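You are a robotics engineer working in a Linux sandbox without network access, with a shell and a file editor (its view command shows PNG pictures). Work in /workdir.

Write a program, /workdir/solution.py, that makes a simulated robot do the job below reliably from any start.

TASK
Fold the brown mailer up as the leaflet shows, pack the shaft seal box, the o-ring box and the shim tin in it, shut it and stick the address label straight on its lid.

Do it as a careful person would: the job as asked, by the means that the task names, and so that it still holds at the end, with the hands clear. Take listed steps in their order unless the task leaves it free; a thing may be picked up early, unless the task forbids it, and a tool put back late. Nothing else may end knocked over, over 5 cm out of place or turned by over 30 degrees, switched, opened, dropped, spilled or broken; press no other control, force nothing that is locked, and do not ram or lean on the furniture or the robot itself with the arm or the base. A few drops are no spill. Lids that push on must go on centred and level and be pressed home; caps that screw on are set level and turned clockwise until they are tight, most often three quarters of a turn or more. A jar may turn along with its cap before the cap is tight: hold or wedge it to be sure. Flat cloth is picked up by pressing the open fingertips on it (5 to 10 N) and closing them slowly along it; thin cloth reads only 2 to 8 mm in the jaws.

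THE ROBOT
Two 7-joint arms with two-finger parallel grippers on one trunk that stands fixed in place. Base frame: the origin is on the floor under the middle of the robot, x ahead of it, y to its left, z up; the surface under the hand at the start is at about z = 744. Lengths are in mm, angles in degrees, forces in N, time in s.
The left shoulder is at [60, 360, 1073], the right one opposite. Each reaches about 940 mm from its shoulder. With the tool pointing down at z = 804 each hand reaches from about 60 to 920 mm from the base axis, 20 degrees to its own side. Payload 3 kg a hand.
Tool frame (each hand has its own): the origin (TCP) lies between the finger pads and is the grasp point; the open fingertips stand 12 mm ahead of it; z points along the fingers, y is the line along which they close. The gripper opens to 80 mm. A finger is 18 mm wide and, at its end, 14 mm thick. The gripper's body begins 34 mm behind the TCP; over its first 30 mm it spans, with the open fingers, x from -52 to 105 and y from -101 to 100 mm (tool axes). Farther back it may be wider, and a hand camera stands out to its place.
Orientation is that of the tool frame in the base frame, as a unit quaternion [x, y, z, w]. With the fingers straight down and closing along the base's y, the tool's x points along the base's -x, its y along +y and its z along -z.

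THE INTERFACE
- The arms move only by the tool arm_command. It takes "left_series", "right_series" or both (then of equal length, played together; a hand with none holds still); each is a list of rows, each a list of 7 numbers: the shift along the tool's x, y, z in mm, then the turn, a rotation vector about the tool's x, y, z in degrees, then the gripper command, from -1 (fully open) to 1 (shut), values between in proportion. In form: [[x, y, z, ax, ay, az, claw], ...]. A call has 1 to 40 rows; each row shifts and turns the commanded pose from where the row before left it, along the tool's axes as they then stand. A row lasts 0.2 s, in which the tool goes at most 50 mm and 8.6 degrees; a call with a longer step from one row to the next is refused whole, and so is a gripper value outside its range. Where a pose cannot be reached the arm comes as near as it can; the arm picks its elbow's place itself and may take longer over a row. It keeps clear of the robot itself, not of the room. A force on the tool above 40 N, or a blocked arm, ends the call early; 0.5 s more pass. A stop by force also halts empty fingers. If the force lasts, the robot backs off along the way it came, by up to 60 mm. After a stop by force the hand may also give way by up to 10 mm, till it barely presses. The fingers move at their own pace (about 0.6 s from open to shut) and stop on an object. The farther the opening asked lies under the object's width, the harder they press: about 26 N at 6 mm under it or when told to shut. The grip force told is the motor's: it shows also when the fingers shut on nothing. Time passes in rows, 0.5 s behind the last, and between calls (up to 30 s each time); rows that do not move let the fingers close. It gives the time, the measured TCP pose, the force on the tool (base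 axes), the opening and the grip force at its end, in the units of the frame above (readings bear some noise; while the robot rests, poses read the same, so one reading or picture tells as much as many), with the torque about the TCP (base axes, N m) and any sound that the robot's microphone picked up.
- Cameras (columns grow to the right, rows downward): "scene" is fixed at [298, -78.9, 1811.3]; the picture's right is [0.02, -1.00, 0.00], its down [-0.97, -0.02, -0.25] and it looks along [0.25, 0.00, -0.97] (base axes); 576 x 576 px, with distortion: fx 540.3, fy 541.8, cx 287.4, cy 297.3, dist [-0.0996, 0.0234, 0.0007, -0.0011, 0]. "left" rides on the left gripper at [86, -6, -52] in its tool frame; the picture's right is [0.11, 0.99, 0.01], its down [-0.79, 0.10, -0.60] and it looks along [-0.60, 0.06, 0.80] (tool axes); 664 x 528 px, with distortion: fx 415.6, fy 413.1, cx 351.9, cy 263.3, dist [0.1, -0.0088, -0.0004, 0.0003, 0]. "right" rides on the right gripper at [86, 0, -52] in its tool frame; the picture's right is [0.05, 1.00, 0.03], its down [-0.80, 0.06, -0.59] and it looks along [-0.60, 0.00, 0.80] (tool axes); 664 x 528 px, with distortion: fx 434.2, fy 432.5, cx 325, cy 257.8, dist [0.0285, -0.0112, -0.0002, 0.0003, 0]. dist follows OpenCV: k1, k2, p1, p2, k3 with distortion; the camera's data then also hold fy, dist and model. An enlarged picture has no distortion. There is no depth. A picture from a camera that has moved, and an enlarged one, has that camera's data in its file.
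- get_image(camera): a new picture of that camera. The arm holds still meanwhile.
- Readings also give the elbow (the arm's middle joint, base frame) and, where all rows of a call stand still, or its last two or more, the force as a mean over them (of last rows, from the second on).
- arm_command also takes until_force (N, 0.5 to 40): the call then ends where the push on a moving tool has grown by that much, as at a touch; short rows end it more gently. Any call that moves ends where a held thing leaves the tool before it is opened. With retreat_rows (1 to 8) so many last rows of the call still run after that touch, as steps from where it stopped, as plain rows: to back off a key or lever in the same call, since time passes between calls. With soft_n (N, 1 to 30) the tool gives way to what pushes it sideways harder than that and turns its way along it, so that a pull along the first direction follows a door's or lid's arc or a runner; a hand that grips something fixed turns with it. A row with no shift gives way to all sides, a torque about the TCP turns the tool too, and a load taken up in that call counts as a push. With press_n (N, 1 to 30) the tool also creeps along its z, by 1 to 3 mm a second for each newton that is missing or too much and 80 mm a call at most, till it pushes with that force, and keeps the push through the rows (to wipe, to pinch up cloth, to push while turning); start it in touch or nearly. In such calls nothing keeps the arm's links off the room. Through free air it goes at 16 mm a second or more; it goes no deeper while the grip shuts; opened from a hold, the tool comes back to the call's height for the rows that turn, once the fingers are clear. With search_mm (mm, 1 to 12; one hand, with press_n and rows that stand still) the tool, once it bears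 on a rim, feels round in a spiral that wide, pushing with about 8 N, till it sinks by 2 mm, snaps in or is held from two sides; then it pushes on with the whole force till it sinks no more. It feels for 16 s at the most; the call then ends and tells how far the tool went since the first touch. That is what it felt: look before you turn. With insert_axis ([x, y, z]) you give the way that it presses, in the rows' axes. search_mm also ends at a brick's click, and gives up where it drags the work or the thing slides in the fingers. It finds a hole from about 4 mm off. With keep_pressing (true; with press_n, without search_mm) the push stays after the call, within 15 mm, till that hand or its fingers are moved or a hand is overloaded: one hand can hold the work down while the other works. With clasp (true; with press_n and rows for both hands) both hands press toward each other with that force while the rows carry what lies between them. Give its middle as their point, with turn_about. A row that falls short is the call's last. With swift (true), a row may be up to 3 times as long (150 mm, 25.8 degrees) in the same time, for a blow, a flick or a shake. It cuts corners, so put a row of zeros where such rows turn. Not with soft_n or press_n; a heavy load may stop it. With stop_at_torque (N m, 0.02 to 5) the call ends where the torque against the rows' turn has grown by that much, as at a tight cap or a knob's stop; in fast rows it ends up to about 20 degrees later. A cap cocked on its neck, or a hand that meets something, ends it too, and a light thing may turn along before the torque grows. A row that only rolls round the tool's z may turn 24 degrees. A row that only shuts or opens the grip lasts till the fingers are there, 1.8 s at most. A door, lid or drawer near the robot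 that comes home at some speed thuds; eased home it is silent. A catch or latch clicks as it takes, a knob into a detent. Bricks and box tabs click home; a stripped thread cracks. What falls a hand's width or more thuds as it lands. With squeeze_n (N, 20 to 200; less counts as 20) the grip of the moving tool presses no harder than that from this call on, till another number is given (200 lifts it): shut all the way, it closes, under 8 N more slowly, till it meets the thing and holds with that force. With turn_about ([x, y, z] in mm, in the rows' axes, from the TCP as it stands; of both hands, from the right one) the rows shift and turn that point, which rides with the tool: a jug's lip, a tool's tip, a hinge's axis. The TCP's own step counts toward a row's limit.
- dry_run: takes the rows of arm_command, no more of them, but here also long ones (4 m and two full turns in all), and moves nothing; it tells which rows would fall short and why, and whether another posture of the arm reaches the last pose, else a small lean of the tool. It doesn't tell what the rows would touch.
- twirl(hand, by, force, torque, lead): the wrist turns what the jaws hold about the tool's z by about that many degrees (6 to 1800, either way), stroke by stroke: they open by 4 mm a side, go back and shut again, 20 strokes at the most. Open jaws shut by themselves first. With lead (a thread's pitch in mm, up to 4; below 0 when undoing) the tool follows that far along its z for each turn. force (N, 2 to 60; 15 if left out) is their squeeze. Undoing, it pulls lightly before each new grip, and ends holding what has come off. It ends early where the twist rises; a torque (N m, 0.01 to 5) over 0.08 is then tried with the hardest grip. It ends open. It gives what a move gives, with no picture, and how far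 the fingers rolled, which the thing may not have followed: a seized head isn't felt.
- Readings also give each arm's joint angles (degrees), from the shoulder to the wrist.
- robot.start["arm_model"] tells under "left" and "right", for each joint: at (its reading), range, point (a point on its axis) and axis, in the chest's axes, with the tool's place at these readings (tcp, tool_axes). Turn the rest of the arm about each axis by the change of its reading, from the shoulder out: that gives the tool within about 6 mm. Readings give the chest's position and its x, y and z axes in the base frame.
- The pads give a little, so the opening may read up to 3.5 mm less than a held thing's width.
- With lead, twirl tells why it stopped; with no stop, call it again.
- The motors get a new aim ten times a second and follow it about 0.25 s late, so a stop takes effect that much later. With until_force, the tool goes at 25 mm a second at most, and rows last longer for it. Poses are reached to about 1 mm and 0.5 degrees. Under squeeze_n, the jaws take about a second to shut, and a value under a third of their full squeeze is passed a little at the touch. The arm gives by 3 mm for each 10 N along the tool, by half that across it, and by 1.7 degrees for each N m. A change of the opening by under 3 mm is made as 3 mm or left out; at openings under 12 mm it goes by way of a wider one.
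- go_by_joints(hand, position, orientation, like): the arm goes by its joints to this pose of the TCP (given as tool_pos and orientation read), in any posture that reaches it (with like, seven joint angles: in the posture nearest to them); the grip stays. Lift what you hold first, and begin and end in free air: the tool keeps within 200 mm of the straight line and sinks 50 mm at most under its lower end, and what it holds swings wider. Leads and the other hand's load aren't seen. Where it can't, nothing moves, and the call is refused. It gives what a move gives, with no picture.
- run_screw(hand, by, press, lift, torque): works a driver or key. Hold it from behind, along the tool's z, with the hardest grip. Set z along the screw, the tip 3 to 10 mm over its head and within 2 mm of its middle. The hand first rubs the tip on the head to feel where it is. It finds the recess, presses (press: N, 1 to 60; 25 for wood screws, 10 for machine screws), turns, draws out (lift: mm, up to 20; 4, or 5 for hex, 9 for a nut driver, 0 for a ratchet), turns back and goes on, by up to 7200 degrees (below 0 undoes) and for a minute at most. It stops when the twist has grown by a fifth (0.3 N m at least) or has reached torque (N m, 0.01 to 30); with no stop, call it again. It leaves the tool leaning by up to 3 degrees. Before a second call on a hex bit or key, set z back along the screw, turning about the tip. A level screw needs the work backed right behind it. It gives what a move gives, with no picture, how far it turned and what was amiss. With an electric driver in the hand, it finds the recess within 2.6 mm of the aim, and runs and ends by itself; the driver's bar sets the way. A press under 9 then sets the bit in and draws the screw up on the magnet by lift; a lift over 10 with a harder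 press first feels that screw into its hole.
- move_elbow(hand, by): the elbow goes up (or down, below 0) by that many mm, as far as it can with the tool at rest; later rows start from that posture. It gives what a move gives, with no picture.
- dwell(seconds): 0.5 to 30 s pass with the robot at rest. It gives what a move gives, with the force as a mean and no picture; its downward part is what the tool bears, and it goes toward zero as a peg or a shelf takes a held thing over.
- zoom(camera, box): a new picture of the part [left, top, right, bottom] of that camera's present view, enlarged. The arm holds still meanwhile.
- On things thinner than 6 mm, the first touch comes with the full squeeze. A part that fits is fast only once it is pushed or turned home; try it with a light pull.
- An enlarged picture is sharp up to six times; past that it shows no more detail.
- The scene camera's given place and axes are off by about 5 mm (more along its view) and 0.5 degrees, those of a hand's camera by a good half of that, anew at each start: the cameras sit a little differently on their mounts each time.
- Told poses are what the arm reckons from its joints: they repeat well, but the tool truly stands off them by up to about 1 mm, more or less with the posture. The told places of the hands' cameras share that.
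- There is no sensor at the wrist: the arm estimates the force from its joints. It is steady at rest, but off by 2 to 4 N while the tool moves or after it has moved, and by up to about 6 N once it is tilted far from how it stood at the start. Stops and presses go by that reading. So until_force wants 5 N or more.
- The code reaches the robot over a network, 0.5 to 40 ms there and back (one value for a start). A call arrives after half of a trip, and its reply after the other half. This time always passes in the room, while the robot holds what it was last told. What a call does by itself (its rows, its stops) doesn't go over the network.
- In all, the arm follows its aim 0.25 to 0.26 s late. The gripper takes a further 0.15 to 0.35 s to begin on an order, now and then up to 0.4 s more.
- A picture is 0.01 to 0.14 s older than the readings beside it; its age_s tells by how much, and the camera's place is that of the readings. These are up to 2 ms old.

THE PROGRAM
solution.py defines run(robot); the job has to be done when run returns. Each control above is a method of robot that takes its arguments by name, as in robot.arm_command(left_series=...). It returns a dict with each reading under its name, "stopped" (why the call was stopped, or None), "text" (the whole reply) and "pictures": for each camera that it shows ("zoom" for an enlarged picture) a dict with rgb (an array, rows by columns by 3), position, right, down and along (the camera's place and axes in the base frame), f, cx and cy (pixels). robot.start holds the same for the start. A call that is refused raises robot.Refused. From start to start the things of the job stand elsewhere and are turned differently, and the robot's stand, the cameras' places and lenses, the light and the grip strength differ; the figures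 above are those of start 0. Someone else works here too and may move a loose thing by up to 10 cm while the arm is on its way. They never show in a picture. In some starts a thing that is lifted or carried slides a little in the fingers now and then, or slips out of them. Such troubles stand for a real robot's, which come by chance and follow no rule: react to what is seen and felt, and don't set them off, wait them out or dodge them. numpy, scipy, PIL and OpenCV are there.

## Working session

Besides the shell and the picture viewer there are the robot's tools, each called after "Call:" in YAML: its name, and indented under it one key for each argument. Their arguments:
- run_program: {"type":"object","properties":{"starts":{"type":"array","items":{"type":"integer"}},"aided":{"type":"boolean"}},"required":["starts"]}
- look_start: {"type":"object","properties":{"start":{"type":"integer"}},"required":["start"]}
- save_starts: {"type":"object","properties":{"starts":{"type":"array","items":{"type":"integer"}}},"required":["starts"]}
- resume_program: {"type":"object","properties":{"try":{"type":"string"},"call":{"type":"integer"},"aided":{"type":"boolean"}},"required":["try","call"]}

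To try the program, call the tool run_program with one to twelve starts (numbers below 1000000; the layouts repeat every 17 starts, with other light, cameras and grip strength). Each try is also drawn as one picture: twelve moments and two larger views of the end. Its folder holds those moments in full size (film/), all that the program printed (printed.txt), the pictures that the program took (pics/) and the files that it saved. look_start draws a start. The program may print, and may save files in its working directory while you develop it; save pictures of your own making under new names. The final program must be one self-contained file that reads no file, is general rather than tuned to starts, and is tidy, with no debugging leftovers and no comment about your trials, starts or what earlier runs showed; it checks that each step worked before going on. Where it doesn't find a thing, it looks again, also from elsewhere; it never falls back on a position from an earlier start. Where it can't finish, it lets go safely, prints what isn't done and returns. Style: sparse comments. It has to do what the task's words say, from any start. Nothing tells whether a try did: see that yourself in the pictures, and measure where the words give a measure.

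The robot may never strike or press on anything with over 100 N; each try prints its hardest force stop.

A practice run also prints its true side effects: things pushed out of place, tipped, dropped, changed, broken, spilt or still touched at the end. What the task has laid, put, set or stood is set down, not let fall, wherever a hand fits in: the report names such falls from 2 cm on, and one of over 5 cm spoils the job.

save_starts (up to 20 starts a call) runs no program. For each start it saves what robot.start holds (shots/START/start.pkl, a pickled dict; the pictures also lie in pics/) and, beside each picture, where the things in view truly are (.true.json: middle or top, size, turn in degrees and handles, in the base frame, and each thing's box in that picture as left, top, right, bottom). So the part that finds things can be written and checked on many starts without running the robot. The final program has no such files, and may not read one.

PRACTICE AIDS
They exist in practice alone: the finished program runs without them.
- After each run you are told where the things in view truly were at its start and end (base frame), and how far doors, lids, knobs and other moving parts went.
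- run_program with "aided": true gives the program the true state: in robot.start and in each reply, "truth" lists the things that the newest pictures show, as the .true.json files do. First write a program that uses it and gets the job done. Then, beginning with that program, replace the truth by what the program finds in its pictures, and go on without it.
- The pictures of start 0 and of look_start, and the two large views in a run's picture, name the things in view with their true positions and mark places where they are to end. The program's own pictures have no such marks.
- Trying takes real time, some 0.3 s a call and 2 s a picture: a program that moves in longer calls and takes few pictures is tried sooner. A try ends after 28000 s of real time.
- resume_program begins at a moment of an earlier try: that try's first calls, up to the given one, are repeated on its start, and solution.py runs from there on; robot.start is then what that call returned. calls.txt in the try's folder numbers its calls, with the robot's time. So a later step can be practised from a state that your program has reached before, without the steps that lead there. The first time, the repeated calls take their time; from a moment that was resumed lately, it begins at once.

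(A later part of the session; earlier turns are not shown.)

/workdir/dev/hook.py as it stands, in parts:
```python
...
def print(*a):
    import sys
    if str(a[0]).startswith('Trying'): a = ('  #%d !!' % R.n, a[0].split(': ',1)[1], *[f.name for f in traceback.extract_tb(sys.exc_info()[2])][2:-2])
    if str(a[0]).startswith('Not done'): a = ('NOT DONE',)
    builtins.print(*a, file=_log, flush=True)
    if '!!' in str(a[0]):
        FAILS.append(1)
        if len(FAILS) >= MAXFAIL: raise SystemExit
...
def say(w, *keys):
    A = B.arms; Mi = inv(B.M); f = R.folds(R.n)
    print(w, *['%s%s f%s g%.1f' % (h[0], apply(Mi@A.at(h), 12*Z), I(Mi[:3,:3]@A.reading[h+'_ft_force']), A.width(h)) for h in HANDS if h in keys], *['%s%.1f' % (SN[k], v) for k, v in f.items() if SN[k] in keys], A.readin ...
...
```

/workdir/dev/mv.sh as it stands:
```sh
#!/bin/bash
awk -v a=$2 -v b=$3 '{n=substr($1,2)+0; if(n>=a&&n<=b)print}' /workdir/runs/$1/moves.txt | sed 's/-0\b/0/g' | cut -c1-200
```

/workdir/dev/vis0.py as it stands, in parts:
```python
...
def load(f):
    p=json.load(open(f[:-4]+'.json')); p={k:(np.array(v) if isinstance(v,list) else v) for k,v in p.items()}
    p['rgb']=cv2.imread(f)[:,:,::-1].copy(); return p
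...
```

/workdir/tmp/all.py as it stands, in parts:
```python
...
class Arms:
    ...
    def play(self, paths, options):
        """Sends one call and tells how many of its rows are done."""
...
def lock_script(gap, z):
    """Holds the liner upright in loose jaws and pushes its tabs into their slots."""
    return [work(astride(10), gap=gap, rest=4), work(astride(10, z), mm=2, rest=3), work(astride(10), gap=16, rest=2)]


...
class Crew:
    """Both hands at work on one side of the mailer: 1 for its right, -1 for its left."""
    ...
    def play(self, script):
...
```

```bash
cd /workdir && cat dev/lock.sh; dev/lock.sh 083_start3 083_start4 083_start9 083_start10 083_start11 083_start12 083_start13 083_start15 2>&1 | cut -c1-260; dev/mv.sh 083_start3 398 425 | cut -c40-; grep -n -i "click" runs/083_start3/printed.txt | head
```

```text
#!/bin/bash
# worker lines from the roll to the end of locking
for r in "$@"; do echo $r; grep -E "[LR]\(-?(8[0-9]|9[0-9]|10[0-9]),-?[0-9]+,[123][0-9]\)" /workdir/runs/$r/moves.txt | grep -E " g[1-5] " | sed -E 's/ [lr]\([^)]*\) f\([^)]*\) g[0-9]+ j-?[0-9]+//; s/ j-?[0-9]+//; s/ t0//; s/-0\b/0/g; s/ (fe|be)[LR][0-9]+//g; s/\/-?[0-9]+//; s/ +/ /g'; done
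083_start3
#304 R(105,-33,33) f(1,1,2) g80 M(-1,0,0)
#318 R(103,26,22) f(2,1,1) g80 M(0,0,0) B85
#341 R(94,-12,33) f(-1,1,4) g60 M(-1,0,0) sR90 rR99 iR48
#342 R(104,-22,24) f(-6,-1,3) g61 M(1,-1,0) iR64
#343 R(96,-22,23) f(-4,0,2) g45 M(2,0,0) rR97
#344 R(88,-22,23) f(-3,0,2) g29 M(2,0,0) 
#345 R(87,-22,24) f(-2,2,3) g19 M(2,0,1) rR86 iR80
#346 R(87,-22,24) f(1,-5,23) g19 M(2,0,0) rR82 iR84
#347 R(88,-22,24) f(-3,1,1) g19 M(2,0,0) 
#348 R(88,-21,25) f(1,0,4) g15 M(1,0,0) rR75 iR96
#349 R(88,-21,24) f(4,-6,30) g15 M(1,0,0) iR97
#350 R(88,-22,24) f(0,1,1) g17 M(1,0,0) rR77 iR93
#351 R(88,-21,24) f(2,2,1) g14 M(1,0,0) rR72 iR100
#352 R(88,-21,21) f(5,-3,26) g14 M(1,0,0) 
#353 R(88,-21,24) f(-1,0,1) g16 M(1,0,0) rR76 iR95
#354 R(88,-21,24) f(4,1,2) g13 M(1,0,0) rR70 iR104
#355 R(89,-20,21) f(6,-2,28) g12 M(0,1,0) iR106
#356 R(88,-22,24) f(-1,1,0) g16 M(0,1,0) rR75 iR97
#357 R(89,-22,24) f(0,2,1) g13 M(0,1,0) rR71 iR104
#358 R(89,-20,21) f(5,-5,27) g13 M(0,1,0) 
#359 R(89,-20,24) f(0,1,1) g16 M(0,1,0) 
#360 R(89,-20,24) f(3,2,1) g11 M(0,1,0) rR69 iR108
#361 R(89,-20,21) f(7,-5,28) g11 M(0,1,0) 
#362 R(88,-21,24) f(-2,0,1) g16 M(0,1,0) rR72 iR100
#363 R(88,-21,24) f(-1,1,2) g40 M(0,1,0) sR88 iR85
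#405 R(83,-22,25) f(0,-1,1) g24 M(-1,1,0) iR91
#406 R(87,-21,25) f(-1,-2,4) g12 M(-1,1,0) iR104
#407 R(87,-21,22) f(-1,-2,17) g13 M(-1,1,0) 
#408 R(88,-22,24) f(1,-1,1) g16 M(-1,0,0) iR106
#409 R(89,-21,24) f(3,0,1) g11 M(0,0,0) sR90 iR109
#410 R(89,-21,21) f(6,-5,20) g11 M(-1,1,0) 
#411 R(88,-21,24) f(0,-1,0) g16 M(0,0,0) rR72 iR100
#412 R(88,-21,24) f(2,0,1) g12 M(0,0,0) rR70 iR106
#413 R(88,-21,21) f(5,-6,26) g12 M(0,0,0) 
#414 R(88,-21,24) f(2,0,1) g16 M(0,0,0) 
#415 R(89,-21,24) f(4,0,2) g10 M(0,0,0) iR109
#416 R(89,-20,21) f(8,-5,27) g10 M(0,0,0) 
#417 R(87,-21,25) f(-1,1,1) g17 M(0,0,0) iR101
#418 R(89,-21,25) f(2,0,2) g12 M(0,0,0) iR106
#419 R(89,-20,21) f(4,-7,29) g12 M(0,0,0) 
#420 R(88,-21,24) f(1,1,2) g17 M(0,0,0) 
#421 R(89,-21,24) f(3,1,2) g10 M(0,0,0) iR109
#422 R(89,-20,21) f(8,-5,29) g11 M(0,0,0) 
#423 R(88,-21,25) f(-1,0,1) g16 M(0,0,0) rR72 iR101
#424 R(88,-21,25) f(0,1,2) g40 M(0,0,0) sR88 iR86
083_start4
#255 R(106,-31,33) f(1,-2,-2) g80 M(-1,1,0)
#269 R(105,28,21) f(0,-3,-1) g80 M(-1,1,0) B85
#298 R(97,-9,33) f(-2,-3,0) g60 M(-1,1,0) sR89 rR98 iR52
#299 R(105,-21,23) f(-11,-3,-2) g61 M(2,0,0) iR63
#300 R(98,-21,23) f(-9,-1,-3) g46 M(3,0,0) 
#301 R(90,-20,24) f(-7,-3,-1) g28 M(3,0,0) rR97
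#302 R(91,-19,25) f(0,-1,4) g10 M(2,1,0) rR74 iR106
#303 R(91,-19,20) f(2,-5,13) g10 M(2,1,0) rR82 iR99
#304 R(90,-20,23) f(2,-1,-1) g16 M(2,1,0) 
#305 R(91,-20,23) f(2,-1,-1) g40 M(2,1,0) 
#327 R(100,-169,37) f(-1,-2,0) g3 M(103,-86,0) 
#341 L(-108,-31,30) f(1,0,-1) g80 M(0,0,0)
#356 L(-105,24,19) f(1,-3,0) g80 M(1,0,0)
#375 L(-97,-11,33) f(3,-2,1) g60 M(0,1,0) sL90 rL98 iL51
#376 L(-105,-22,23) f(10,0,-1) g61 M(-3,0,0) iL63
#377 L(-98,-22,23) f(10,-2,0) g45 M(-3,1,0) 
#378 L(-90,-22,23) f(9,-1,-1) g29 M(-3,1,0) 
#379 L(-92,-21,25) f(-1,-1,5) g10 M(-2,1,0) rL69 iL110
#380 L(-92,-21,20) f(-2,-4,14) g10 M(-2,1,0) rL83 iL97
#381 L(-91,-21,23) f(0,-2,-2) g16 M(-2,2,0) 
#382 L(-91,-21,23) f(0,-2,-2) g40 M(-1,2,0) 
083_start9
#123 L(-97,-32,36) f(-1,-1,0) g3 M(-43,43,0) 
#238 L(-99,-11,38) f(-1,-1,2) g3 M(-64,62,0) 
#246 R(107,-32,33) f(2,0,1) g80 M(-1,0,0) beR-16
#259 R(105,27,22) f(2,-2,3) g80 M(-2,-1,0) B84
#286 R(96,-10,32) f(-1,0,5) g60 M(-2,-1,0) sR90 rR96 iR55
#287 R(104,-21,23) f(-8,-2,0) g62 M(1,-1,0) iR64
#288 R(97,-21,23) f(-4,-2,2) g45 M(2,-3,0) 
#289 R(89,-20,23) f(-5,0,0) g30 M(2,-3,0) 
#290 R(88,-19,24) f(-1,-2,3) g17 M(2,-2,0) rR80 iR88
#291 R(88,-19,24) f(2,-8,21) g17 M(2,-2,0) rR77 iR92
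#292 R(89,-20,22) f(-1,1,2) g16 M(1,-1,0) rR73 iR100
#293 R(90,-19,23) f(2,1,1) g10 M(0,-2,0) rR69 iR110
#294 R(90,-19,20) f(5,-6,19) g10 M(0,-2,0) B88 rR81 iR100
#295 R(89,-19,22) f(2,-1,0) g16 M(0,-1,0) 
#296 R(90,-19,22) f(2,-1,0) g40 M(0,-1,0) 
#330 L(-106,-30,32) f(-3,0,0) g80 M(-1,0,0)
#344 L(-104,26,20) f(-2,-1,-1) g80 M(-1,0,0)
#370 L(-96,-10,33) f(2,2,4) g60 M(-1,-1,0) sL90 rL99 iL49
#371 L(-105,-21,23) f(7,-2,-2) g61 M(-4,-2,0) iL63
#372 L(-97,-21,23) f(4,-1,2) g45 M(-4,-2,0) 
#373 L(-89,-20,23) f(5,-1,1) g29 M(-4,-2,0) rL98
#374 L(-88,-20,24) f(1,0,3) g19 M(-4,-2,0) rL86 iL80
#375 L(-88,-20,24) f(-2,-5,24) g19 M(-4,-2,0) rL82 iL85
#376 L(-88,-20,24) f(0,1,2) g19 M(-3,-2,0) 
#377 L(-89,-20,24) f(0,0,3) g16 M(-3,-2,0) rL75 iL96
#378 L(-89,-20,22) f(-2,-3,27) g16 M(-3,-2,0) iL97
#379 L(-89,-21,23) f(1,0,-1) g17 M(-3,-2,0) rL78 iL91
#380 L(-90,-20,23) f(-2,-1,2) g12 M(-3,-2,0) rL69 iL108
#381 L(-90,-19,21) f(-6,-4,29) g12 M(-2,-1,0) 
#382 L(-89,-20,23) f(1,0,-1) g16 M(-2,-2,0) rL73 iL100
#383 L(-90,-20,23) f(-3,0,-1) g10 M(-2,-1,0) rL69 iL110
#384 L(-91,-19,20) f(-8,-3,25) g10 M(-1,-1,0) rL86 iL94
#385 L(-89,-20,23) f(-1,0,-1) g16 M(-1,-1,0) 
#386 L(-89,-20,23) f(-1,0,-1) g40 M(-1,-1,0) 
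083_start10
#205 R(108,-31,33) f(-2,0,3) g80 M(-2,-1,-1)
#217 R(105,28,22) f(-1,-1,2) g80 M(-2,-1,-1) B83
#244 R(97,-10,34) f(-4,-1,4) g60 M(-1,-1,-1) sR90 rR94 iR57
#245 R(105,-21,23) f(-10,0,1) g61 M(2,-2,-1) iR67 sL1
#246 R(98,-21,23) f(-8,1,1) g45 M(3,-2,-1) 
#247 R(90,-21,24) f(-6,0,3) g29 M(3,-2,-1) 
#248 R(90,-19,25) f(-3,-1,7) g13 M(3,-2,-1) rR71 iR102
#249 R(90,-19,25) f(4,-8,27) g13 M(2,-2,-1) 
#250 R(90,-20,22) f(-4,-1,1) g15 M(2,-2,0) rR73 iR100
#251 R(91,-19,23) f(-3,1,2) g9 M(1,-1,0) rR69 iR111
#252 R(91,-19,21) f(2,-4,17) g9 M(1,-1,-1) rR77 iR103
#253 R(91,-20,23) f(-4,0,2) g16 M(1,-1,-1) iR102
#254 R(91,-20,23) f(-5,-1,2) g10 M(1,-1,-1) 
#255 R(90,-19,20) f(1,-8,19) g10 M(1,-1,-1) B88 rR81 iR99
#256 R(91,-19,23) f(-2,-1,2) g16 M(1,-1,-1) 
#257 R(91,-20,23) f(-2,-1,2) g40 M(1,-1,-1) 
#289 L(-108,-30,32) f(-1,-3,-3) g79 M(-2,-1,-1)
#304 L(-106,25,20) f(0,-3,0) g79 M(-2,-1,-1)
#326 L(-97,-9,33) f(1,-2,2) g60 M(0,-1,-1) sL90 rL99 iL49
#327 L(-106,-20,23) f(7,-1,-2) g60 M(-3,-2,-1) iL63
#328 L(-99,-20,23) f(5,-1,-4) g45 M(-3,-2,-1) 
#329 L(-91,-20,24) f(6,-2,1) g29 M(-3,-2,-1) 
#330 L(-90,-19,25) f(3,-2,2) g17 M(-3,-2,0) rL81 iL87
#331 L(-89,-19,24) f(2,-4,21) g17 M(-3,-2,-1) rL77 iL91
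#332 L(-91,-20,23) f(1,-1,-2) g16 M(-2,-1,-1) rL72 iL102
#333 L(-92,-19,23) f(-2,-1,-1) g9 M(-1,-1,-1) iL109
#334 L(-92,-18,19) f(-5,-1,14) g10 M(-1,-1,-1) rL81 iL99
#335 L(-91,-19,23) f(1,-2,-1) g16 M(-1,-1,-1) 
#336 L(-91,-19,23) f(1,-2,-1) g39 M(-1,-1,-1) 
083_start11
#197 R(107,-31,32) f(-1,0,0) g80 M(-1,0,0)
#209 R(105,27,21) f(-2,0,3) g80 M(-1,0,0) B84
#235 R(96,-10,33) f(-4,1,3) g60 M(-1,-1,0) sR90 rR95 iR55
#236 R(105,-21,23) f(-11,0,2) g62 M(2,-2,0) iR65
#237 R(98,-20,23) f(-8,-1,1) g45 M(3,-2,0) 
#238 R(90,-21,24) f(-6,0,2) g30 M(3,-2,0) 
#239 R(90,-20,25) f(-4,0,6) g16 M(2,-2,0) rR77 iR93
#240 R(90,-20,25) f(-2,-7,24) g16 M(2,-2,0) rR75 iR95
#241 R(89,-20,23) f(-6,-1,1) g17 M(2,-2,0) rR78 iR92
#242 R(91,-19,24) f(-3,-1,4) g10 M(2,-1,0) rR69 iR109
#243 R(91,-19,21) f(0,-4,18) g10 M(2,-1,0) 
#244 R(91,-20,23) f(0,-1,2) g16 M(2,-1,0) 
#245 R(91,-20,23) f(-4,-1,3) g10 M(2,-1,0) 
#246 R(91,-19,21) f(0,-7,23) g10 M(2,-1,0) 
#247 R(91,-20,23) f(-2,-1,2) g16 M(2,-1,0) 
#248 R(91,-19,23) f(-4,-2,2) g10 M(2,-1,0) 
#249 R(91,-18,20) f(-1,-5,20) g9 M(1,-1,0) B88 rR81 iR99
#250 R(92,-19,23) f(-1,0,1) g17 M(1,-1,0) 
#251 R(91,-19,23) f(0,-1,1) g40 M(1,-1,0) 
#282 L(-107,-31,32) f(-1,0,-1) g80 M(1,1,0)
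#294 L(-105,25,19) f(-1,-3,-1) g80 M(2,1,0)
#317 L(-96,-11,32) f(2,-3,1) g60 M(0,1,0) sL89 rL98 iL51
#318 L(-104,-22,21) f(10,-2,-1) g62 M(-2,-1,0) iL63
#319 L(-97,-22,22) f(7,-2,-1) g45 M(-3,-1,0) 
#320 L(-89,-22,22) f(6,-2,-1) g30 M(-3,-1,0) 
#321 L(-89,-21,23) f(4,-3,3) g17 M(-3,-1,0) rL78 iL92
#322 L(-89,-21,23) f(1,-6,22) g16 M(-3,-1,0) rL76 iL94
#323 L(-90,-21,23) f(3,-4,2) g15 M(-3,-1,0) rL74 iL98
#324 L(-91,-21,23) f(0,-2,3) g9 M(-1,0,0) rL70 iL110
#325 L(-91,-21,19) f(-3,-6,19) g10 M(-1,0,0) rL85 iL95
#326 L(-90,-21,22) f(-1,-2,0) g16 M(-1,0,0) 
#327 L(-90,-21,22) f(-1,-2,0) g40 M(-1,0,0) 
083_start12
#239 R(107,-31,33) f(1,1,-2) g80 M(-1,0,0)
#254 R(105,27,21) f(0,-1,0) g80 M(-1,0,0) B82
#284 R(96,-10,32) f(-2,0,3) g60 M(-1,0,0) B86 sR90 rR99 iR52
#285 R(105,-21,22) f(-8,-1,-1) g62 M(3,-1,0) iR64 sL1
#286 R(98,-21,23) f(-9,-1,1) g45 M(3,-1,0) 
#287 R(91,-20,23) f(-6,-1,-1) g30 M(3,0,0) 
#288 R(89,-20,24) f(-4,0,4) g19 M(3,0,0) rR83 iR84
#289 R(89,-20,24) f(-1,-5,22) g18 M(3,0,0) rR80 iR88
#290 R(89,-20,24) f(-4,-2,3) g18 M(3,0,0) 
#291 R(90,-20,24) f(0,0,4) g14 M(2,0,0) rR72 iR101
#292 R(90,-20,23) f(3,-6,27) g14 M(2,0,0) 
#293 R(90,-20,22) f(-5,-2,-1) g17 M(2,0,0) rR76 iR96
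#294 R(91,-19,23) f(2,0,-1) g10 M(1,0,0) rR69 iR110
#295 R(91,-19,19) f(6,-3,22) g10 M(1,0,0) B88 rR90 iR90
#296 R(91,-19,23) f(-1,-1,-2) g16 M(1,0,0) 
#297 R(91,-19,23) f(-1,-1,-2) g40 M(1,0,0) 
#333 L(-108,-29,32) f(-2,-1,-1) g80 M(0,0,0)
#346 L(-105,26,20) f(1,-3,-1) g80 M(0,-1,0)
#366 L(-97,-8,33) f(2,-1,0) g60 M(0,-1,0) sL90 rL99 iL51
#367 L(-105,-20,23) f(8,-2,-1) g62 M(-2,-2,0) iL64
#368 L(-98,-19,23) f(7,-2,-2) g45 M(-3,-1,0) rL97
#369 L(-90,-19,23) f(7,-1,-1) g30 M(-3,-1,0) 
#370 L(-89,-19,24) f(3,-2,2) g18 M(-3,-1,0) rL82 iL84
#371 L(-88,-19,24) f(1,-6,24) g18 M(-3,-1,0) rL79 iL88
#372 L(-90,-19,24) f(2,-2,3) g17 M(-3,-1,0) iL91
#373 L(-91,-19,24) f(-2,-2,5) g10 M(-1,0,0) rL69 iL110
#374 L(-91,-18,20) f(-3,-4,18) g10 M(-1,0,0) rL81 iL99
#375 L(-91,-19,23) f(0,-2,-1) g16 M(-1,0,0) 
#376 L(-91,-19,23) f(0,-2,-1) g40 M(-1,-1,0) 
083_start13
#216 R(108,-30,33) f(0,1,0) g80 M(-1,1,1)
#229 R(106,28,22) f(-1,0,0) g80 M(-1,0,1) B84
#255 R(97,-9,34) f(-2,-1,4) g60 M(0,1,1) B81 sR89 rR72 iR79
#256 R(109,-20,23) f(-2,0,0) g60 M(1,-1,1) rR70 iR99
#257 R(101,-19,23) f(-1,-2,1) g45 M(1,-1,1) rR68 iR101
#258 R(93,-19,24) f(-1,-2,2) g28 M(1,-1,1) 
#259 R(91,-19,24) f(0,-2,2) g10 M(1,0,1) iR111 sL1
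#260 R(91,-19,22) f(3,-5,18) g10 M(1,0,1) rR70 iR109
#261 R(91,-19,23) f(0,-1,0) g16 M(1,0,1) rR66
#262 R(92,-19,23) f(1,-1,1) g9 M(1,0,1) iR113
#263 R(92,-18,22) f(5,-6,19) g9 M(1,0,1) rR68
#264 R(91,-19,24) f(-1,0,-1) g17 M(1,0,1) rR67 iR108
#265 R(92,-19,24) f(1,0,0) g9 M(1,0,2) iR113
#266 R(92,-18,22) f(4,-4,23) g9 M(1,0,1) 
#267 R(91,-19,24) f(-1,-1,-1) g17 M(1,0,1) iR107
#268 R(92,-19,23) f(0,-1,-1) g9 M(1,0,1) iR113
#269 R(92,-18,21) f(4,-6,23) g10 M(1,0,1) B83 rR74 iR106
#270 R(92,-19,23) f(0,0,0) g16 M(1,0,1) rR72
#271 R(92,-19,24) f(0,0,0) g10 M(1,0,1) iR107
#272 R(91,-18,20) f(2,-5,23) g11 M(1,0,1) B88 rR82 iR98
#273 R(91,-18,24) f(0,0,0) g16 M(1,0,1) iR96
#274 R(92,-18,24) f(0,0,1) g40 M(1,0,1) 
#307 L(-107,-29,32) f(1,1,-1) g80 M(1,0,1)
#320 L(-105,27,21) f(0,-2,-2) g80 M(1,0,1)
#340 L(-96,-9,33) f(2,-1,2) g60 M(-1,0,1) sL90 rL99 iL50
#341 L(-105,-20,24) f(8,1,0) g61 M(-2,-1,1) iL63
#342 L(-97,-20,23) f(9,-2,1) g45 M(-3,0,1) 
#343 L(-89,-19,24) f(8,-2,0) g30 M(-3,0,1) rL97
#344 L(-89,-19,25) f(4,-1,4) g18 M(-3,0,1) rL81 iL87
#345 L(-88,-19,25) f(2,-7,24) g17 M(-3,0,1) rL78 iL90
#346 L(-89,-19,25) f(4,0,0) g17 M(-3,0,1) 
#347 L(-91,-18,25) f(0,0,2) g9 M(-2,0,1) rL72 iL108
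#348 L(-91,-18,21) f(-2,-5,20) g10 M(-2,0,1) rL80 iL100
#349 L(-91,-19,24) f(1,0,-2) g17 M(-1,0,1) 
#350 L(-90,-19,24) f(1,0,-2) g41 M(-1,0,1) 
083_start15
#205 R(108,-31,34) f(0,1,-2) g80 M(-2,0,0)
#219 R(106,28,23) f(1,1,0) g80 M(-1,-1,0) B84
#248 R(97,-10,32) f(-3,0,2) g60 M(-1,0,0) sR90 rR93 iR59
#249 R(105,-21,23) f(-9,-1,-1) g61 M(1,-2,0) iR68
#250 R(98,-21,23) f(-6,0,-1) g46 M(2,-2,0) iR70
#251 R(91,-21,23) f(-4,0,1) g29 M(2,-2,0) iR72
#252 R(90,-19,25) f(-1,-1,5) g11 M(1,-2,0) rR69 iR107
#253 R(91,-19,21) f(3,-4,16) g11 M(1,-2,0) 
#254 R(91,-19,23) f(-2,0,0) g16 M(1,-2,0) 
#255 R(91,-19,22) f(0,0,-1) g9 M(0,-2,0) rR71 iR109
#256 R(91,-19,20) f(2,-4,15) g10 M(0,-2,0) B88 rR80 iR100
#257 R(91,-19,23) f(0,0,0) g16 M(0,-2,0) 
#258 R(91,-19,23) f(0,0,0) g40 M(0,-2,0) 
#276 R(107,-102,37) f(1,2,-1) g3 M(85,-23,0) 
#290 L(-107,-30,32) f(-2,1,1) g80 M(-1,0,0)
#304 L(-105,26,21) f(1,-2,0) g80 M(-1,0,0)
#324 L(-96,-10,34) f(4,0,5) g60 M(-1,-1,0) sL90 rL99 iL48
#325 L(-106,-21,24) f(9,0,1) g61 M(-3,-2,0) iL63
#326 L(-98,-20,24) f(5,-2,1) g45 M(-3,-2,0) 
#327 L(-91,-20,24) f(4,-3,1) g29 M(-4,-1,0) rL97
#328 L(-89,-20,26) f(3,-1,4) g18 M(-4,-1,0) rL84 iL83
#329 L(-88,-20,25) f(2,-7,27) g18 M(-4,-2,0) rL80 iL88
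#330 L(-90,-20,25) f(4,-1,5) g17 M(-3,-2,0) iL90
#331 L(-90,-20,25) f(0,-2,5) g12 M(-3,-2,0) rL69 iL105
#332 L(-92,-19,21) f(-3,-2,20) g10 M(-3,-2,0) iL108
#333 L(-91,-20,24) f(-1,-1,0) g16 M(-2,-2,0) 
#334 L(-91,-20,24) f(-4,-1,2) g9 M(-2,-2,0) 
#335 L(-90,-19,19) f(-4,-7,21) g10 M(-1,-1,0) rL89 iL91
#336 L(-90,-19,24) f(1,-1,0) g16 M(-1,-1,0) 
#337 L(-90,-20,24) f(1,-1,0) g40 M(-1,-1,0) 
(106,-22,142) f(0,0,2) g80 j40 M(0,0,0)/0 t0 beR87
(106,-22,142) f(0,0,2) g80 j40 M(0,0,0)/0 t0 F89
(60,-23,71) f(1,0,0) g80 j30 M(0,0,0)/0 t0 B90 feR90 beR90 sR90
(65,-22,64) f(1,0,1) g65 j30 M(0,0,0)/0 t0 
R(71,-22,59) f(2,-1,1) g51 j31 M(-1,1,0)/0 t0 
R(77,-22,54) f(1,0,1) g37 j34 M(-1,1,0)/0 t0 sR88
R(76,-22,25) f(2,0,3) g36 j36 M(-1,1,0)/0 t0 rR70 iR78
R(83,-22,25) f(0,-1,1) g24 j36 M(-1,1,0)/0 t0 iR91
R(87,-21,25) f(-1,-2,4) g12 j36 M(-1,1,0)/0 t0 iR104
R(87,-21,22) f(-1,-2,17) g13 j36 M(-1,1,0)/0 t0 
(88,-22,24) f(1,-1,1) g16 j36 M(-1,0,0)/0 t0 iR106
R(89,-21,24) f(3,0,1) g11 j36 M(0,0,0)/0 t0 sR90 iR109
89,-21,21) f(6,-5,20) g11 j35 M(-1,1,0)/0 t0 
(88,-21,24) f(0,-1,0) g16 j36 M(0,0,0)/0 t0 rR72 iR100
R(88,-21,24) f(2,0,1) g12 j36 M(0,0,0)/0 t0 rR70 iR106
88,-21,21) f(5,-6,26) g12 j36 M(0,0,0)/0 t0 
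R(88,-21,24) f(2,0,1) g16 j36 M(0,0,0)/0 t0 
(89,-21,24) f(4,0,2) g10 j36 M(0,0,0)/0 t0 iR109
89,-20,21) f(8,-5,27) g10 j36 M(0,0,0)/0 t0 
(87,-21,25) f(-1,1,1) g17 j36 M(0,0,0)/0 t0 iR101
(89,-21,25) f(2,0,2) g12 j36 M(0,0,0)/0 t0 iR106
(89,-20,21) f(4,-7,29) g12 j35 M(0,0,0)/0 t0 
(88,-21,24) f(1,1,2) g17 j36 M(0,0,0)/0 t0 
(89,-21,24) f(3,1,2) g10 j36 M(0,0,0)/0 t0 iR109
89,-20,21) f(8,-5,29) g11 j36 M(0,0,0)/0 t0 
88,-21,25) f(-1,0,1) g16 j36 M(0,0,0)/0 t0 rR72 iR101
88,-21,25) f(0,1,2) g40 j36 M(0,0,0)/0 t0 sR88 iR86
90,-21,121) f(1,0,0) g40 j35 M(0,0,0)/0 t0 feR86 beR87 sR52 rR54 iR63
```

View /workdir/runs/083_start3/film.png

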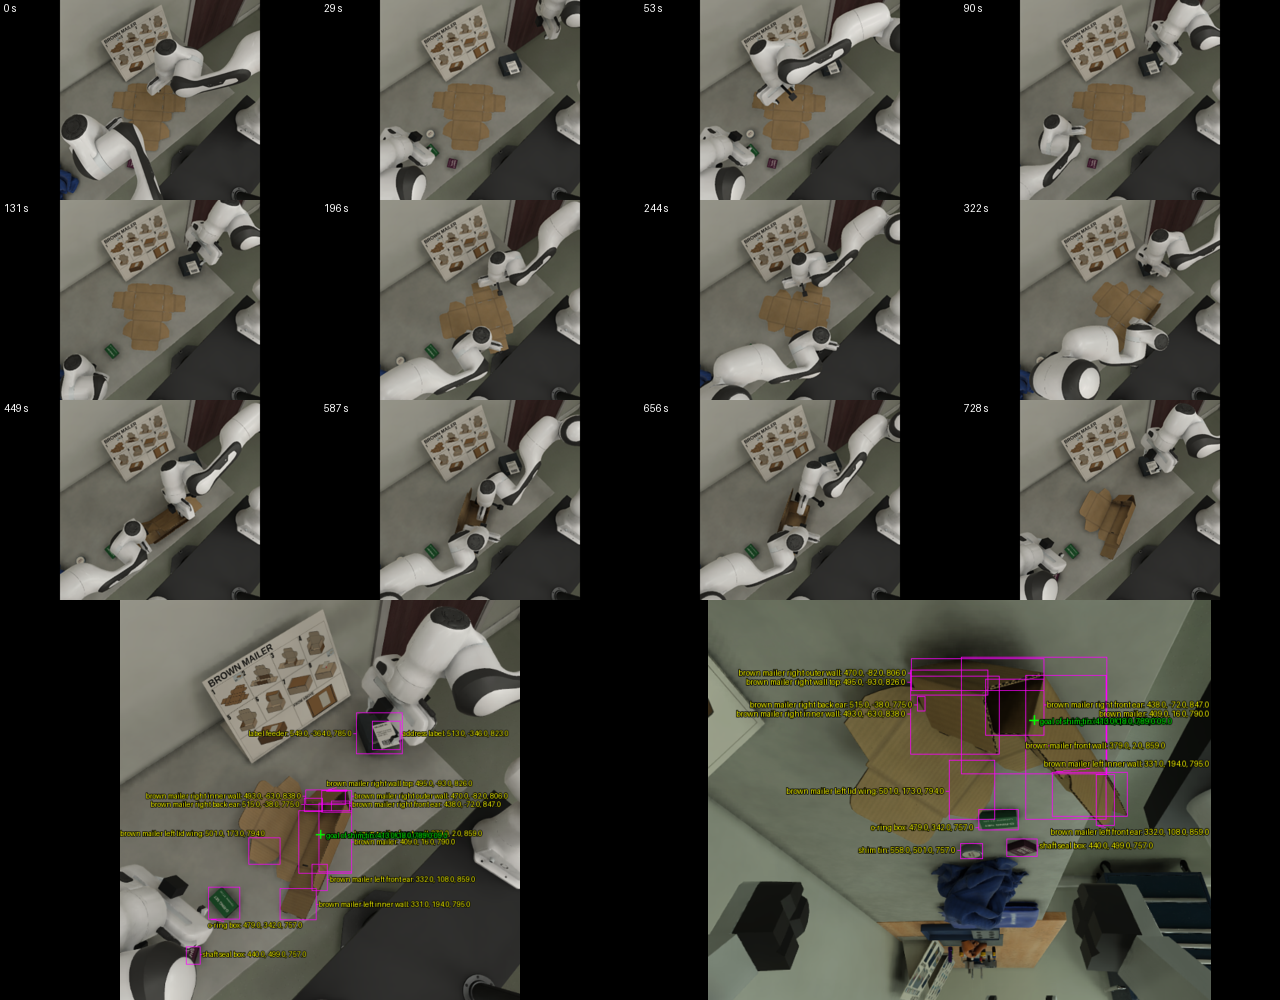

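```bash
cd /workdir && cat dev/build.py; ls tmp/*.py | tail -20; dev/mv.sh 083_start9 259 266; dev/mv.sh 083_start15 222 227;  dev/mv.sh 083_start12 255 260
```

```text
import sys,glob,base64,pickle
# build.py final | LAST [try step]
src=''.join(open(f).read() for f in sorted(glob.glob('/workdir/src/*.py')))
if sys.argv[1]!='final':
    st=None
    if len(sys.argv)>2:
        if sys.argv[3][0]=='@': raw=pickle.dumps([s for s in pickle.load(open(f'/workdir/runs/{sys.argv[2]}/looks.pkl','rb'))['ik'] if s['n']==int(sys.argv[3][1:])][0])
        else: raw=open(glob.glob(f'/workdir/runs/{sys.argv[2]}/state_{sys.argv[3]}.pkl')[0],'rb').read()
        st=base64.b64encode(raw); print('resume at call',pickle.loads(raw)['n'])
    src+=f'\nLAST={sys.argv[1]}\nSTATE={st!r}\n'+open('/workdir/dev/hook.py').read()
if len(sys.argv)>4: src+=open(sys.argv[4]).read()
compile(src,'solution.py','exec'); open('/workdir/solution.py','w').write(src)
tmp/drift.py
tmp/e.py
tmp/l.py
tmp/m.py
tmp/pre.py
tmp/t1.py
tmp/t10.py
tmp/t2.py
tmp/t3.py
tmp/t4.py
tmp/t5.py
tmp/t6.py
tmp/t7.py
tmp/t8.py
tmp/t9.py
tmp/w2.py
tmp/why.py
tmp/x1.py
tmp/x2.py
tmp/x3.py
#259  l(-54,-62,37) f(-2,-1,15) g3 j24 R(105,27,22) f(2,-2,3) g80 j16 M(-2,-1,0)/0 t0 B84 beR150
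#260  l(-54,-62,37) f(-2,0,13) g3 j24 R(207,27,104) f(2,1,1) g80 j23 M(-2,-1,0)/0 t0 B80 beR84
#261  l(-54,-62,37) f(-2,-1,15) g3 j24 R(54,123,266) f(3,0,2) g40 j35 M(-2,-1,0)/0 t0 
#262  l(-54,-62,37) f(-2,-1,14) g3 j24 R(44,121,261) f(3,0,2) g40 j28 M(-2,-1,0)/0 t0 
#263  l(-54,-62,37) f(-2,-1,0) g3 j24 R(45,122,217) f(2,-1,5) g40 j30 M(-2,-1,0)/0 t0 
#264  L(-54,-62,37) f(-3,0,11) g3 j24 R(45,123,214) f(1,-1,24) g40 j30 M(-1,0,0)/0 t0 B71 L15 T7
#265  l(-54,-64,37) f(-6,-9,10) g4 j24 R(47,12,216) f(6,6,2) g38 j39 M(3,-6,8)/-4 t7 F92 B91 L10 T22
#266  l(-53,-61,37) f(-2,1,10) g3 j24 R(45,64,216) f(0,-2,1) g40 j36 M(1,0,0)/0 t0 F86 L6 T9
#222  l(-57,-62,37) f(2,-1,13) g3 j17 R(62,128,275) f(0,0,-1) g40 j30 M(-1,-1,0)/0 t0 
#223  l(-57,-62,37) f(1,-2,13) g3 j17 R(47,122,262) f(-1,1,-1) g40 j10 M(-1,-1,0)/0 t0 
#224 move_elbow l(-57,-62,37) f(1,-1,14) g3 j17 R(46,123,262) f(-1,0,0) g40 j10 M(-1,-1,0)/0 t0 
#225  l(-57,-62,37) f(1,-2,1) g3 j17 R(46,123,216) f(-1,0,0) g40 j20 M(-2,-1,0)/0 t0 
#226  L(-56,-62,37) f(1,-2,7) g3 j17 R(46,122,198) f(0,1,-2) g40 j22 M(-1,-1,0)/0 t0 B83
#227  l(-56,-64,37) f(-2,-10,7) g3 j17 R(47,12,216) f(2,7,0) g38 j45 M(4,-6,8)/-4 t7 F92 B92 L11 T21 sL2
#255  l(-55,-61,37) f(-2,-1,9) g3 j30 R(207,27,104) f(-2,-2,0) g80 j28 M(-1,0,0)/0 t0 B80 beR85
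#256  l(-55,-61,37) f(-1,-1,10) g3 j30 R(60,122,260) f(1,-1,-1) g40 j35 M(-1,0,0)/0 t0 
#257  l(-55,-61,37) f(0,0,9) g3 j30 R(45,122,261) f(-1,1,-1) g40 j34 M(-1,0,0)/0 t0 
#258  l(-55,-61,37) f(-1,-1,-1) g3 j30 R(46,123,216) f(-1,0,2) g40 j31 M(-1,0,0)/0 t0 
#259  L(-55,-60,37) f(-2,-2,7) g3 j29 R(45,123,214) f(0,2,22) g39 j31 M(-1,0,0)/0 t0 B69 L17 T6
#260  l(-56,-63,37) f(-3,-11,6) g4 j30 R(47,11,216) f(3,6,1) g39 j35 M(4,-6,7)/-5 t7 F92 B92 L10 T22
```

```bash
cd /workdir && cat tmp/x3.py | head -20; cat > tmp/x1.py <<'EOF'

def _plan(b):
    def t(b):
        crew = Crew(b, 1); b.arms.heard = ""
        for gap, depth in ((9, 9), (9, 7.5), (10, 6), (8, 6), (9, 4)):
            for s in lock_script(gap, depth):
                crew.play([s]); say('%s %s' % (gap, depth), 'right', 'sR', 'rR', 'iR', 'B', 'F')
            if 'click' in b.arms.heard: break
    return [('x%d' % i, t) for i in range(4)]
EOF
python3 dev/build.py 13 083_start3 @356 tmp/x1.py
```

```text
def fold_side(b, side):
    c = Crew(b, side)
    def do(w, *s): c.play(s); say(w+' %.0fN'%b.arms.reading['right_gripper_force'],'right','B','sR','rR','iR')
    do('g9',work(astride(10), gap=9, rest=4))
    for z in (20,17,14): do('z',work(astride(10,z), rest=2))
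    do('g14',work(astride(10), gap=14, rest=4))
    do('g8',work(astride(10), gap=8, rest=4))
    for z in (20,17,14): do('z',work(astride(10,z), rest=2))
    do('g14',work(astride(10), gap=14, rest=4))
    do('g7',work(astride(10), gap=7, rest=4))
    for z in (20,17,14): do('z',work(astride(10,z), rest=2))
    do('g30',work(astride(10), gap=30, rest=4))
    raise SystemExit
resume at call 356
```

Call:
resume_program:
  try: "083_start3"
  call: 356
  aided: true

```text
start 3: the program ran to its end; ended at 650 s after 38 calls; force stops 23, the hardest at 68 N; side effects: none; picture: runs/084_start3/film.png
truly, at the start (base frame, mm): brown mailer middle [557.0, -10.0, 749.0], turned 43.0 degrees; shaft seal box middle [350.0, 300.0, 757.0], turned 125.0 degrees; brown mailer inside top [555.0, -7.0, 751.0], turned 43.0 degrees; o-ring box middle [479.0, 342.0, 757.0], turned 1.0 degrees; shim tin middle [562.0, 287.0, 757.0], turned 91.0 degrees; brown mailer left outer wall middle [466.0, -95.0, 749.0], turned to -0.0 degrees (shut 90.0, open 0.0); brown mailer left wall top middle [440.0, -119.0, 749.0], turned to 0.0 degrees (shut 90.0, open 0.0); brown mailer left back ear middle [412.0, -23.0, 749.0], turned to 0.0 degrees (shut 90.0, open 0.0); brown mailer left inner wall middle [415.0, -142.0, 749.0], turned to 0.0 degrees (shut 90.0, open 0.0); brown mailer left front ear middle [533.0, -154.0, 749.0], turned to -0.0 degrees (shut 90.0, open 0.0); brown mailer back wall middle [496.0, 57.0, 749.0], turned to -0.0 degrees (shut 90.0, open 0.0); brown mailer front wall middle [619.0, -76.0, 749.0], turned to 0.0 degrees (shut 90.0, open 0.0); brown mailer left lid wing middle [358.0, 51.0, 749.0], turned to 0.0 degrees (shut 90.0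, open 0.0); brown mailer lid middle [436.0, 122.0, 749.0], turned to -0.0 degrees (shut 90.0, open 0.0); brown mailer tuck flap middle [378.0, 184.0, 749.0], turned to -0.0 degrees (shut 90.0, open 0.0); brown mailer right lid wing middle [513.0, 194.0, 749.0], turned to 0.0 degrees (shut 90.0, open 0.0)
truly, at the end (base frame, mm): brown mailer middle [440.0, 69.0, 749.0], turned -63.0 degrees; shaft seal box middle [440.0, 499.0, 757.0], turned 125.0 degrees; brown mailer inside top [444.0, 71.0, 751.0], turned -63.0 degrees; o-ring box middle [479.0, 342.0, 757.0], turned 1.0 degrees; address label middle [513.0, -346.0, 823.0], turned -117.0 degrees; brown mailer left lid wing middle [450.0, 193.0, 870.0], turned to -0.5 degrees (shut 90.0, open 0.0); brown mailer tuck flap middle [496.0, 98.0, 955.0], turned to 6.8 degrees (shut 90.0, open 0.0); brown mailer right lid wing middle [546.0, 5.0, 870.0], turned to 1.1 degrees (shut 90.0, open 0.0); brown mailer right wall top middle [502.0, -50.0, 800.0], turned to 56.0 degrees (shut 90.0, open 0.0); brown mailer right inner wall middle [489.0, -24.0, 815.0], turned to 52.5 degrees (shut 90.0, open 0.0); brown mailer lid middle [498.0, 99.0, 870.0], turned to 3.9 degrees (shut 90.0, open 0.0); brown mailer left back ear middle [450.0, 203.0, 779.0], turned to -19.1 degrees (shut 90.0, open 0.0); label feeder middle [549.0, -364.0, 785.0], turned -117.0 degrees; brown mailer right front ear middle [445.0, -32.0, 786.0], turned to 86.1 degrees (shut 90.0, open 0.0); brown mailer right outer wall middle [493.0, -32.0, 773.0], turned to 48.5 degrees (shut 90.0, open 0.0); brown mailer left inner wall middle [351.0, 241.0, 750.0], turned to 0.6 degrees (shut 90.0, open 0.0)
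truly, parts that move: brown mailer left outer wall turns from 90 (shut) to 0 (open) degrees: -0 at the start, -0 to 2.3 on the way, 0.6 at the end; brown mailer left wall top turns from 90 (shut) to 0 (open) degrees: 0 at the start, -0.2 to 3 on the way, 0.9 at the end; brown mailer left back ear turns from 90 (shut) to 0 (open) degrees: 0 at the start, -41.6 to 1.8 on the way, -19.1 at the end; brown mailer left inner wall turns from 90 (shut) to 0 (open) degrees: 0 at the start, 0 to 2.6 on the way, 0.6 at the end; brown mailer left front ear turns from 90 (shut) to 0 (open) degrees: -0 at the start, -0 to 0.5 on the way, 0.4 at the end; brown mailer back wall turns from 90 (shut) to 0 (open) degrees: -0 at the start, -0 to 151.6 on the way, 85.1 at the end; brown mailer front wall turns from 90 (shut) to 0 (open) degrees: 0 at the start, 0 to 127.2 on the way, 74.6 at the end; brown mailer left lid wing turns from 90 (shut) to 0 (open) degrees: 0 at the start, -0.5 to 1.3 on the way, -0.5 at the end
```

```bash
cd /workdir && cut -c1-150 runs/084_start3/log.txt
```

```text
[3] #358 t587 
9 9 r[ 89.1 -21.3  24.3] f(1,2,1) g11.8 F89.3 B86.2 sR90.0 rR69.4 iR106.3 
9 9 r[ 88.6 -20.4  21.1] f(7,-5,32) g12.2 F89.1 B86.2 sR90.0 rR69.5 iR106.8 
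9 9 r[ 87.8 -20.9  24.2] f(-1,1,1) g16.3 F89.3 B86.2 sR89.3 rR73.6 iR97.7 
9 7.5 r[ 89.2 -20.6  24.4] f(2,2,2) g11.5 F89.3 B86.2 sR90.1 rR69.0 iR107.1 
9 7.5 r[ 88.7 -20.2  21.2] f(9,-7,37) g11.8 F89.1 B86.2 sR90.4 rR68.9 iR107.6 
9 7.5 r[ 87.6 -20.4  23.3] f(-2,1,1) g16.0 F89.3 B86.2 sR89.3 rR73.8 iR98.2 
10 6 r[ 88.3 -20.2  24.1] f(1,2,1) g12.8 F89.3 B86.2 sR90.2 rR69.7 iR105.1 
  #366 STOP row 10 (right hand): 42 N 
  #367 STOP row 8 (right hand): 41 N 
  #368 STOP row 7 (right hand): 46 N 
  #369 STOP row 8 (right hand): 46 N 
  #369 !! an arm is blocked play go
  #375 look 0.89 moved(3,-5,1) feR84/90! beR84/90! sR57/90! rR46/70! iR66/107!
  #379 STOP row 9 (right hand): 68 N 
  #380 STOP row 8 (right hand): 43 N 
  #381 STOP row 6 (right hand): 44 N 
  #382 STOP row 7 (right hand): 43 N 
  #382 !! an arm is blocked play go
  #384 look 0.93 moved(-15,8,-2) iR65/51!
  #388 STOP row 9 (right hand): 61 N 
  #389 STOP row 9 (right hand): 44 N 
  #390 STOP row 9 (right hand): 44 N 
  #391 STOP row 8 (right hand): 48 N 
  #391 !! an arm is blocked play go
NOT DONE
end #394 t650 cpu 6 real 94
```

```bash
cd /workdir && cat > tmp/x1.py <<'EOF'

def _plan(b):
    def t(b):
        crew = Crew(b, 1); b.arms.heard = ""
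        for gap, depth in ((7, 12), (7, 10), (6, 12), (6, 10), (5, 10), (4, 10)):
            for s in lock_script(gap, depth):
                crew.play([s]); say('%s %s %.0fN' % (gap, depth, b.arms.reading['right_gripper_force']), 'right', 'sR', 'rR', 'iR', 'B', 'F')
            if 'click' in b.arms.heard: break
        raise SystemExit
    return [('x%d' % i, t) for i in range(4)]
EOF
python3 dev/build.py 13 083_start3 @356 tmp/x1.py
python3 - <<'EOF'
import pickle,glob
for d in sorted(glob.glob('/workdir/runs/08[0-3]_*')):
    try: D=pickle.load(open(d+'/looks.pkl','rb'))['ik']
    except Exception as e: continue
    for st,h in ((3,'right'),(4,'left')):
        o=''
        S=[s for s in D if s['step']==st and 7<s['arms']['gap'][h]<11]
        for s in S:
            r=s['reading']; f=r[h+'_ft_force'][2]
            if f>9 or r.get('heard'): o+=' %g>%.1f/%.0f f%.0f%s'%(s['arms']['gap'][h],r[h+'_grip_width'],r[h+'_gripper_force'],f,'*' if r.get('heard') else '')
        print(d[14:],o)
EOF
```

```text
resume at call 356
080_start0 
080_start0 
080_start1  9>15.7/18 f22 8>10.6/10 f15 10>12.3/6 f16 8.5>9.8/9 f15 9>10.6/6 f15 8>9.5/6 f13*
080_start1  9>17.1/19 f26 8>11.5/12 f19 10>12.9/9 f20 8.5>10.4/7 f18 9>9.5/25 f15*
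080_start2  9>17.3/20 f23 8>9.6/5 f10*
080_start2  9>18.6/23 f26 8>11.5/13 f18 10>9.6/20 f20*
080_start3 
080_start3 
080_start4 
080_start4 
080_start8  9>17.0/20 f19 9>17.0/20 f23 8>9.6/12 f16*
080_start8  9>12.8/17 f21 8>9.6/8 f-3* 8>9.6/8 f12
082_start0  9>15.0/17 f26 8>9.6/10 f20*
082_start0  9>17.4/20 f25 8>10.2/12 f27 9>10.5/6 f32 8>10.2/8 f31 10>11.4/4 f26*
082_start2  9>17.9/19 f20 8>10.9/11 f18 9>9.6/3 f1* 9>10.2/4 f17
082_start2  9>17.6/20 f22 8>9.6/12 f19*
082_start3 
082_start3 
082_start4  9>9.6/4 f1* 9>9.6/4 f16
082_start4 
082_start5  9>9.5/33 f12*
082_start5  9>15.0/21 f30 8>9.5/15 f22*
082_start6  9>10.3/7 f19 8>9.4/15 f21*
082_start6  9>20.9/16 f26 8>18.2/18 f28 9>10.4/6 f26 8>9.5/7 f22*
082_start7  9>9.5/4 f15 8>9.8/6 f19 9>10.5/7 f24 8>9.5/16 f25 10>12.0/5 f26*
082_start7  9>17.5/23 f22 8>10.2/11 f17 9>9.8/4 f21*
082_start9 
082_start9 
083_start10  9>13.3/20 f27 8>9.3/14 f17 9>9.9/4 f19*
083_start10  9>16.7/27 f21 8>9.6/6 f14*
083_start11  9>15.9/16 f24 8>10.1/9 f18 9>10.1/4 f23 8>9.4/16 f20*
083_start11  9>16.1/17 f22 8>9.7/6 f19*
083_start12  9>17.8/19 f22 8>13.8/19 f27 9>10.0/3 f22*
083_start12  9>17.8/20 f24 8>9.5/8 f18*
083_start13  9>9.8/3 f18 8>9.1/15 f19 9>9.1/23 f23 8>9.6/6 f23 10>10.6/3 f23*
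083_start13  9>17.3/19 f24 8>9.6/11 f20*
083_start15  9>11.4/7 f16 8>9.6/10 f15*
083_start15  9>17.7/24 f27 8>10.5/9 f20 9>9.6/26 f21*
083_start16 
083_start16 
083_start3  9>18.6/22 f23 8>15.4/18 f30 9>14.4/12 f26 8>12.2/13 f28 10>13.4/8 f27 8.5>10.9/6 f28 9>12.8/10 f17 8>10.6/7 f20 9>12.2/9 f26 8>10.2/8 f27 10>12.5/6 f29 8.5>10.6/7 f29
083_start3 
083_start4  9>9.6/4 f13*
083_start4  9>9.6/4 f14*
083_start9  9>16.8/16 f21 8>9.6/9 f19*
083_start9  9>18.6/22 f24 8>15.6/19 f27 9>11.7/11 f29 8>9.6/9 f25*
```

Call:
resume_program:
  try: "083_start3"
  call: 356
  aided: true

```text
start 3: the program ran to its end; ended at 593 s after 5 calls; force stops 0; side effects: so mailer front is still touched; picture: runs/085_start3/film.png
truly, at the start (base frame, mm): brown mailer middle [557.0, -10.0, 749.0], turned 43.0 degrees; shaft seal box middle [350.0, 300.0, 757.0], turned 125.0 degrees; brown mailer inside top [555.0, -7.0, 751.0], turned 43.0 degrees; o-ring box middle [479.0, 342.0, 757.0], turned 1.0 degrees; shim tin middle [562.0, 287.0, 757.0], turned 91.0 degrees; brown mailer left outer wall middle [466.0, -95.0, 749.0], turned to -0.0 degrees (shut 90.0, open 0.0); brown mailer left wall top middle [440.0, -119.0, 749.0], turned to 0.0 degrees (shut 90.0, open 0.0); brown mailer left back ear middle [412.0, -23.0, 749.0], turned to 0.0 degrees (shut 90.0, open 0.0); brown mailer left inner wall middle [415.0, -142.0, 749.0], turned to 0.0 degrees (shut 90.0, open 0.0); brown mailer left front ear middle [533.0, -154.0, 749.0], turned to -0.0 degrees (shut 90.0, open 0.0); brown mailer back wall middle [496.0, 57.0, 749.0], turned to -0.0 degrees (shut 90.0, open 0.0); brown mailer front wall middle [619.0, -76.0, 749.0], turned to 0.0 degrees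 (shut 90.0, open 0.0); brown mailer left lid wing middle [358.0, 51.0, 749.0], turned to 0.0 degrees (shut 90.0, open 0.0); brown mailer lid middle [436.0, 122.0, 749.0], turned to -0.0 degrees (shut 90.0, open 0.0); brown mailer tuck flap middle [378.0, 184.0, 749.0], turned to -0.0 degrees (shut 90.0, open 0.0); brown mailer right lid wing middle [513.0, 194.0, 749.0], turned to 0.0 degrees (shut 90.0, open 0.0)
truly, at the end (base frame, mm): brown mailer middle [439.0, 41.0, 749.0], turned -60.0 degrees; brown mailer inside top [443.0, 43.0, 751.0], turned -60.0 degrees; o-ring box middle [479.0, 342.0, 757.0], turned 1.0 degrees; shim tin middle [558.0, 501.0, 757.0], turned 91.0 degrees; address label middle [513.0, -346.0, 823.0], turned -117.0 degrees; brown mailer right front ear middle [456.0, -54.0, 780.0], turned to 89.5 degrees (shut 90.0, open 0.0); brown mailer right inner wall middle [483.0, -34.0, 783.0], turned to 99.1 degrees (shut 90.0, open 0.0); brown mailer right outer wall middle [486.0, -40.0, 781.0], turned to 89.6 degrees (shut 90.0, open 0.0); brown mailer right wall top middle [484.0, -37.0, 813.0], turned to 80.2 degrees (shut 90.0, open 0.0); brown mailer right back ear middle [514.0, -20.0, 781.0], turned to 89.5 degrees (shut 90.0, open 0.0); brown mailer left front ear middle [330.0, 112.0, 780.0], turned to 0.4 degrees (shut 90.0, open 0.0); brown mailer front wall middle [388.0, 11.0, 781.0], turned to 89.4 degrees (shut 90.0, open 0.0); brown mailer left outer wall middle [377.0, 149.0, 750.0], turned to 0.7 degrees (shut 90.0, open 0.0); brown mailer right lid wing middle [543.0, -21.0, 870.0], turned to 1.1 degrees (shut 90.0, open 0.0); brown mailer back wall middle [492.0, 71.0, 781.0], turned to 87.9 degrees (shut 90.0, open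 0.0); brown mailer lid middle [491.0, 71.0, 870.0], turned to 4.2 degrees (shut 90.0, open 0.0)
truly, parts that move: brown mailer left outer wall turns from 90 (shut) to 0 (open) degrees: -0 at the start, -0 to 0.7 on the way, 0.7 at the end; brown mailer left wall top turns from 90 (shut) to 0 (open) degrees: 0 at the start, 0 to 0 on the way, 0 at the end; brown mailer left back ear turns from 90 (shut) to 0 (open) degrees: 0 at the start, 0 to 0 on the way, 0 at the end; brown mailer left inner wall turns from 90 (shut) to 0 (open) degrees: 0 at the start, 0 to 0 on the way, 0 at the end; brown mailer left front ear turns from 90 (shut) to 0 (open) degrees: -0 at the start, -0 to 0.4 on the way, 0.4 at the end; brown mailer back wall turns from 90 (shut) to 0 (open) degrees: -0 at the start, -0 to 87.9 on the way, 87.9 at the end; brown mailer front wall turns from 90 (shut) to 0 (open) degrees: 0 at the start, 0 to 89.4 on the way, 89.4 at the end; brown mailer left lid wing turns from 90 (shut) to 0 (open) degrees: 0 at the start, -0.5 to 0 on the way, -0.5 at the end
```

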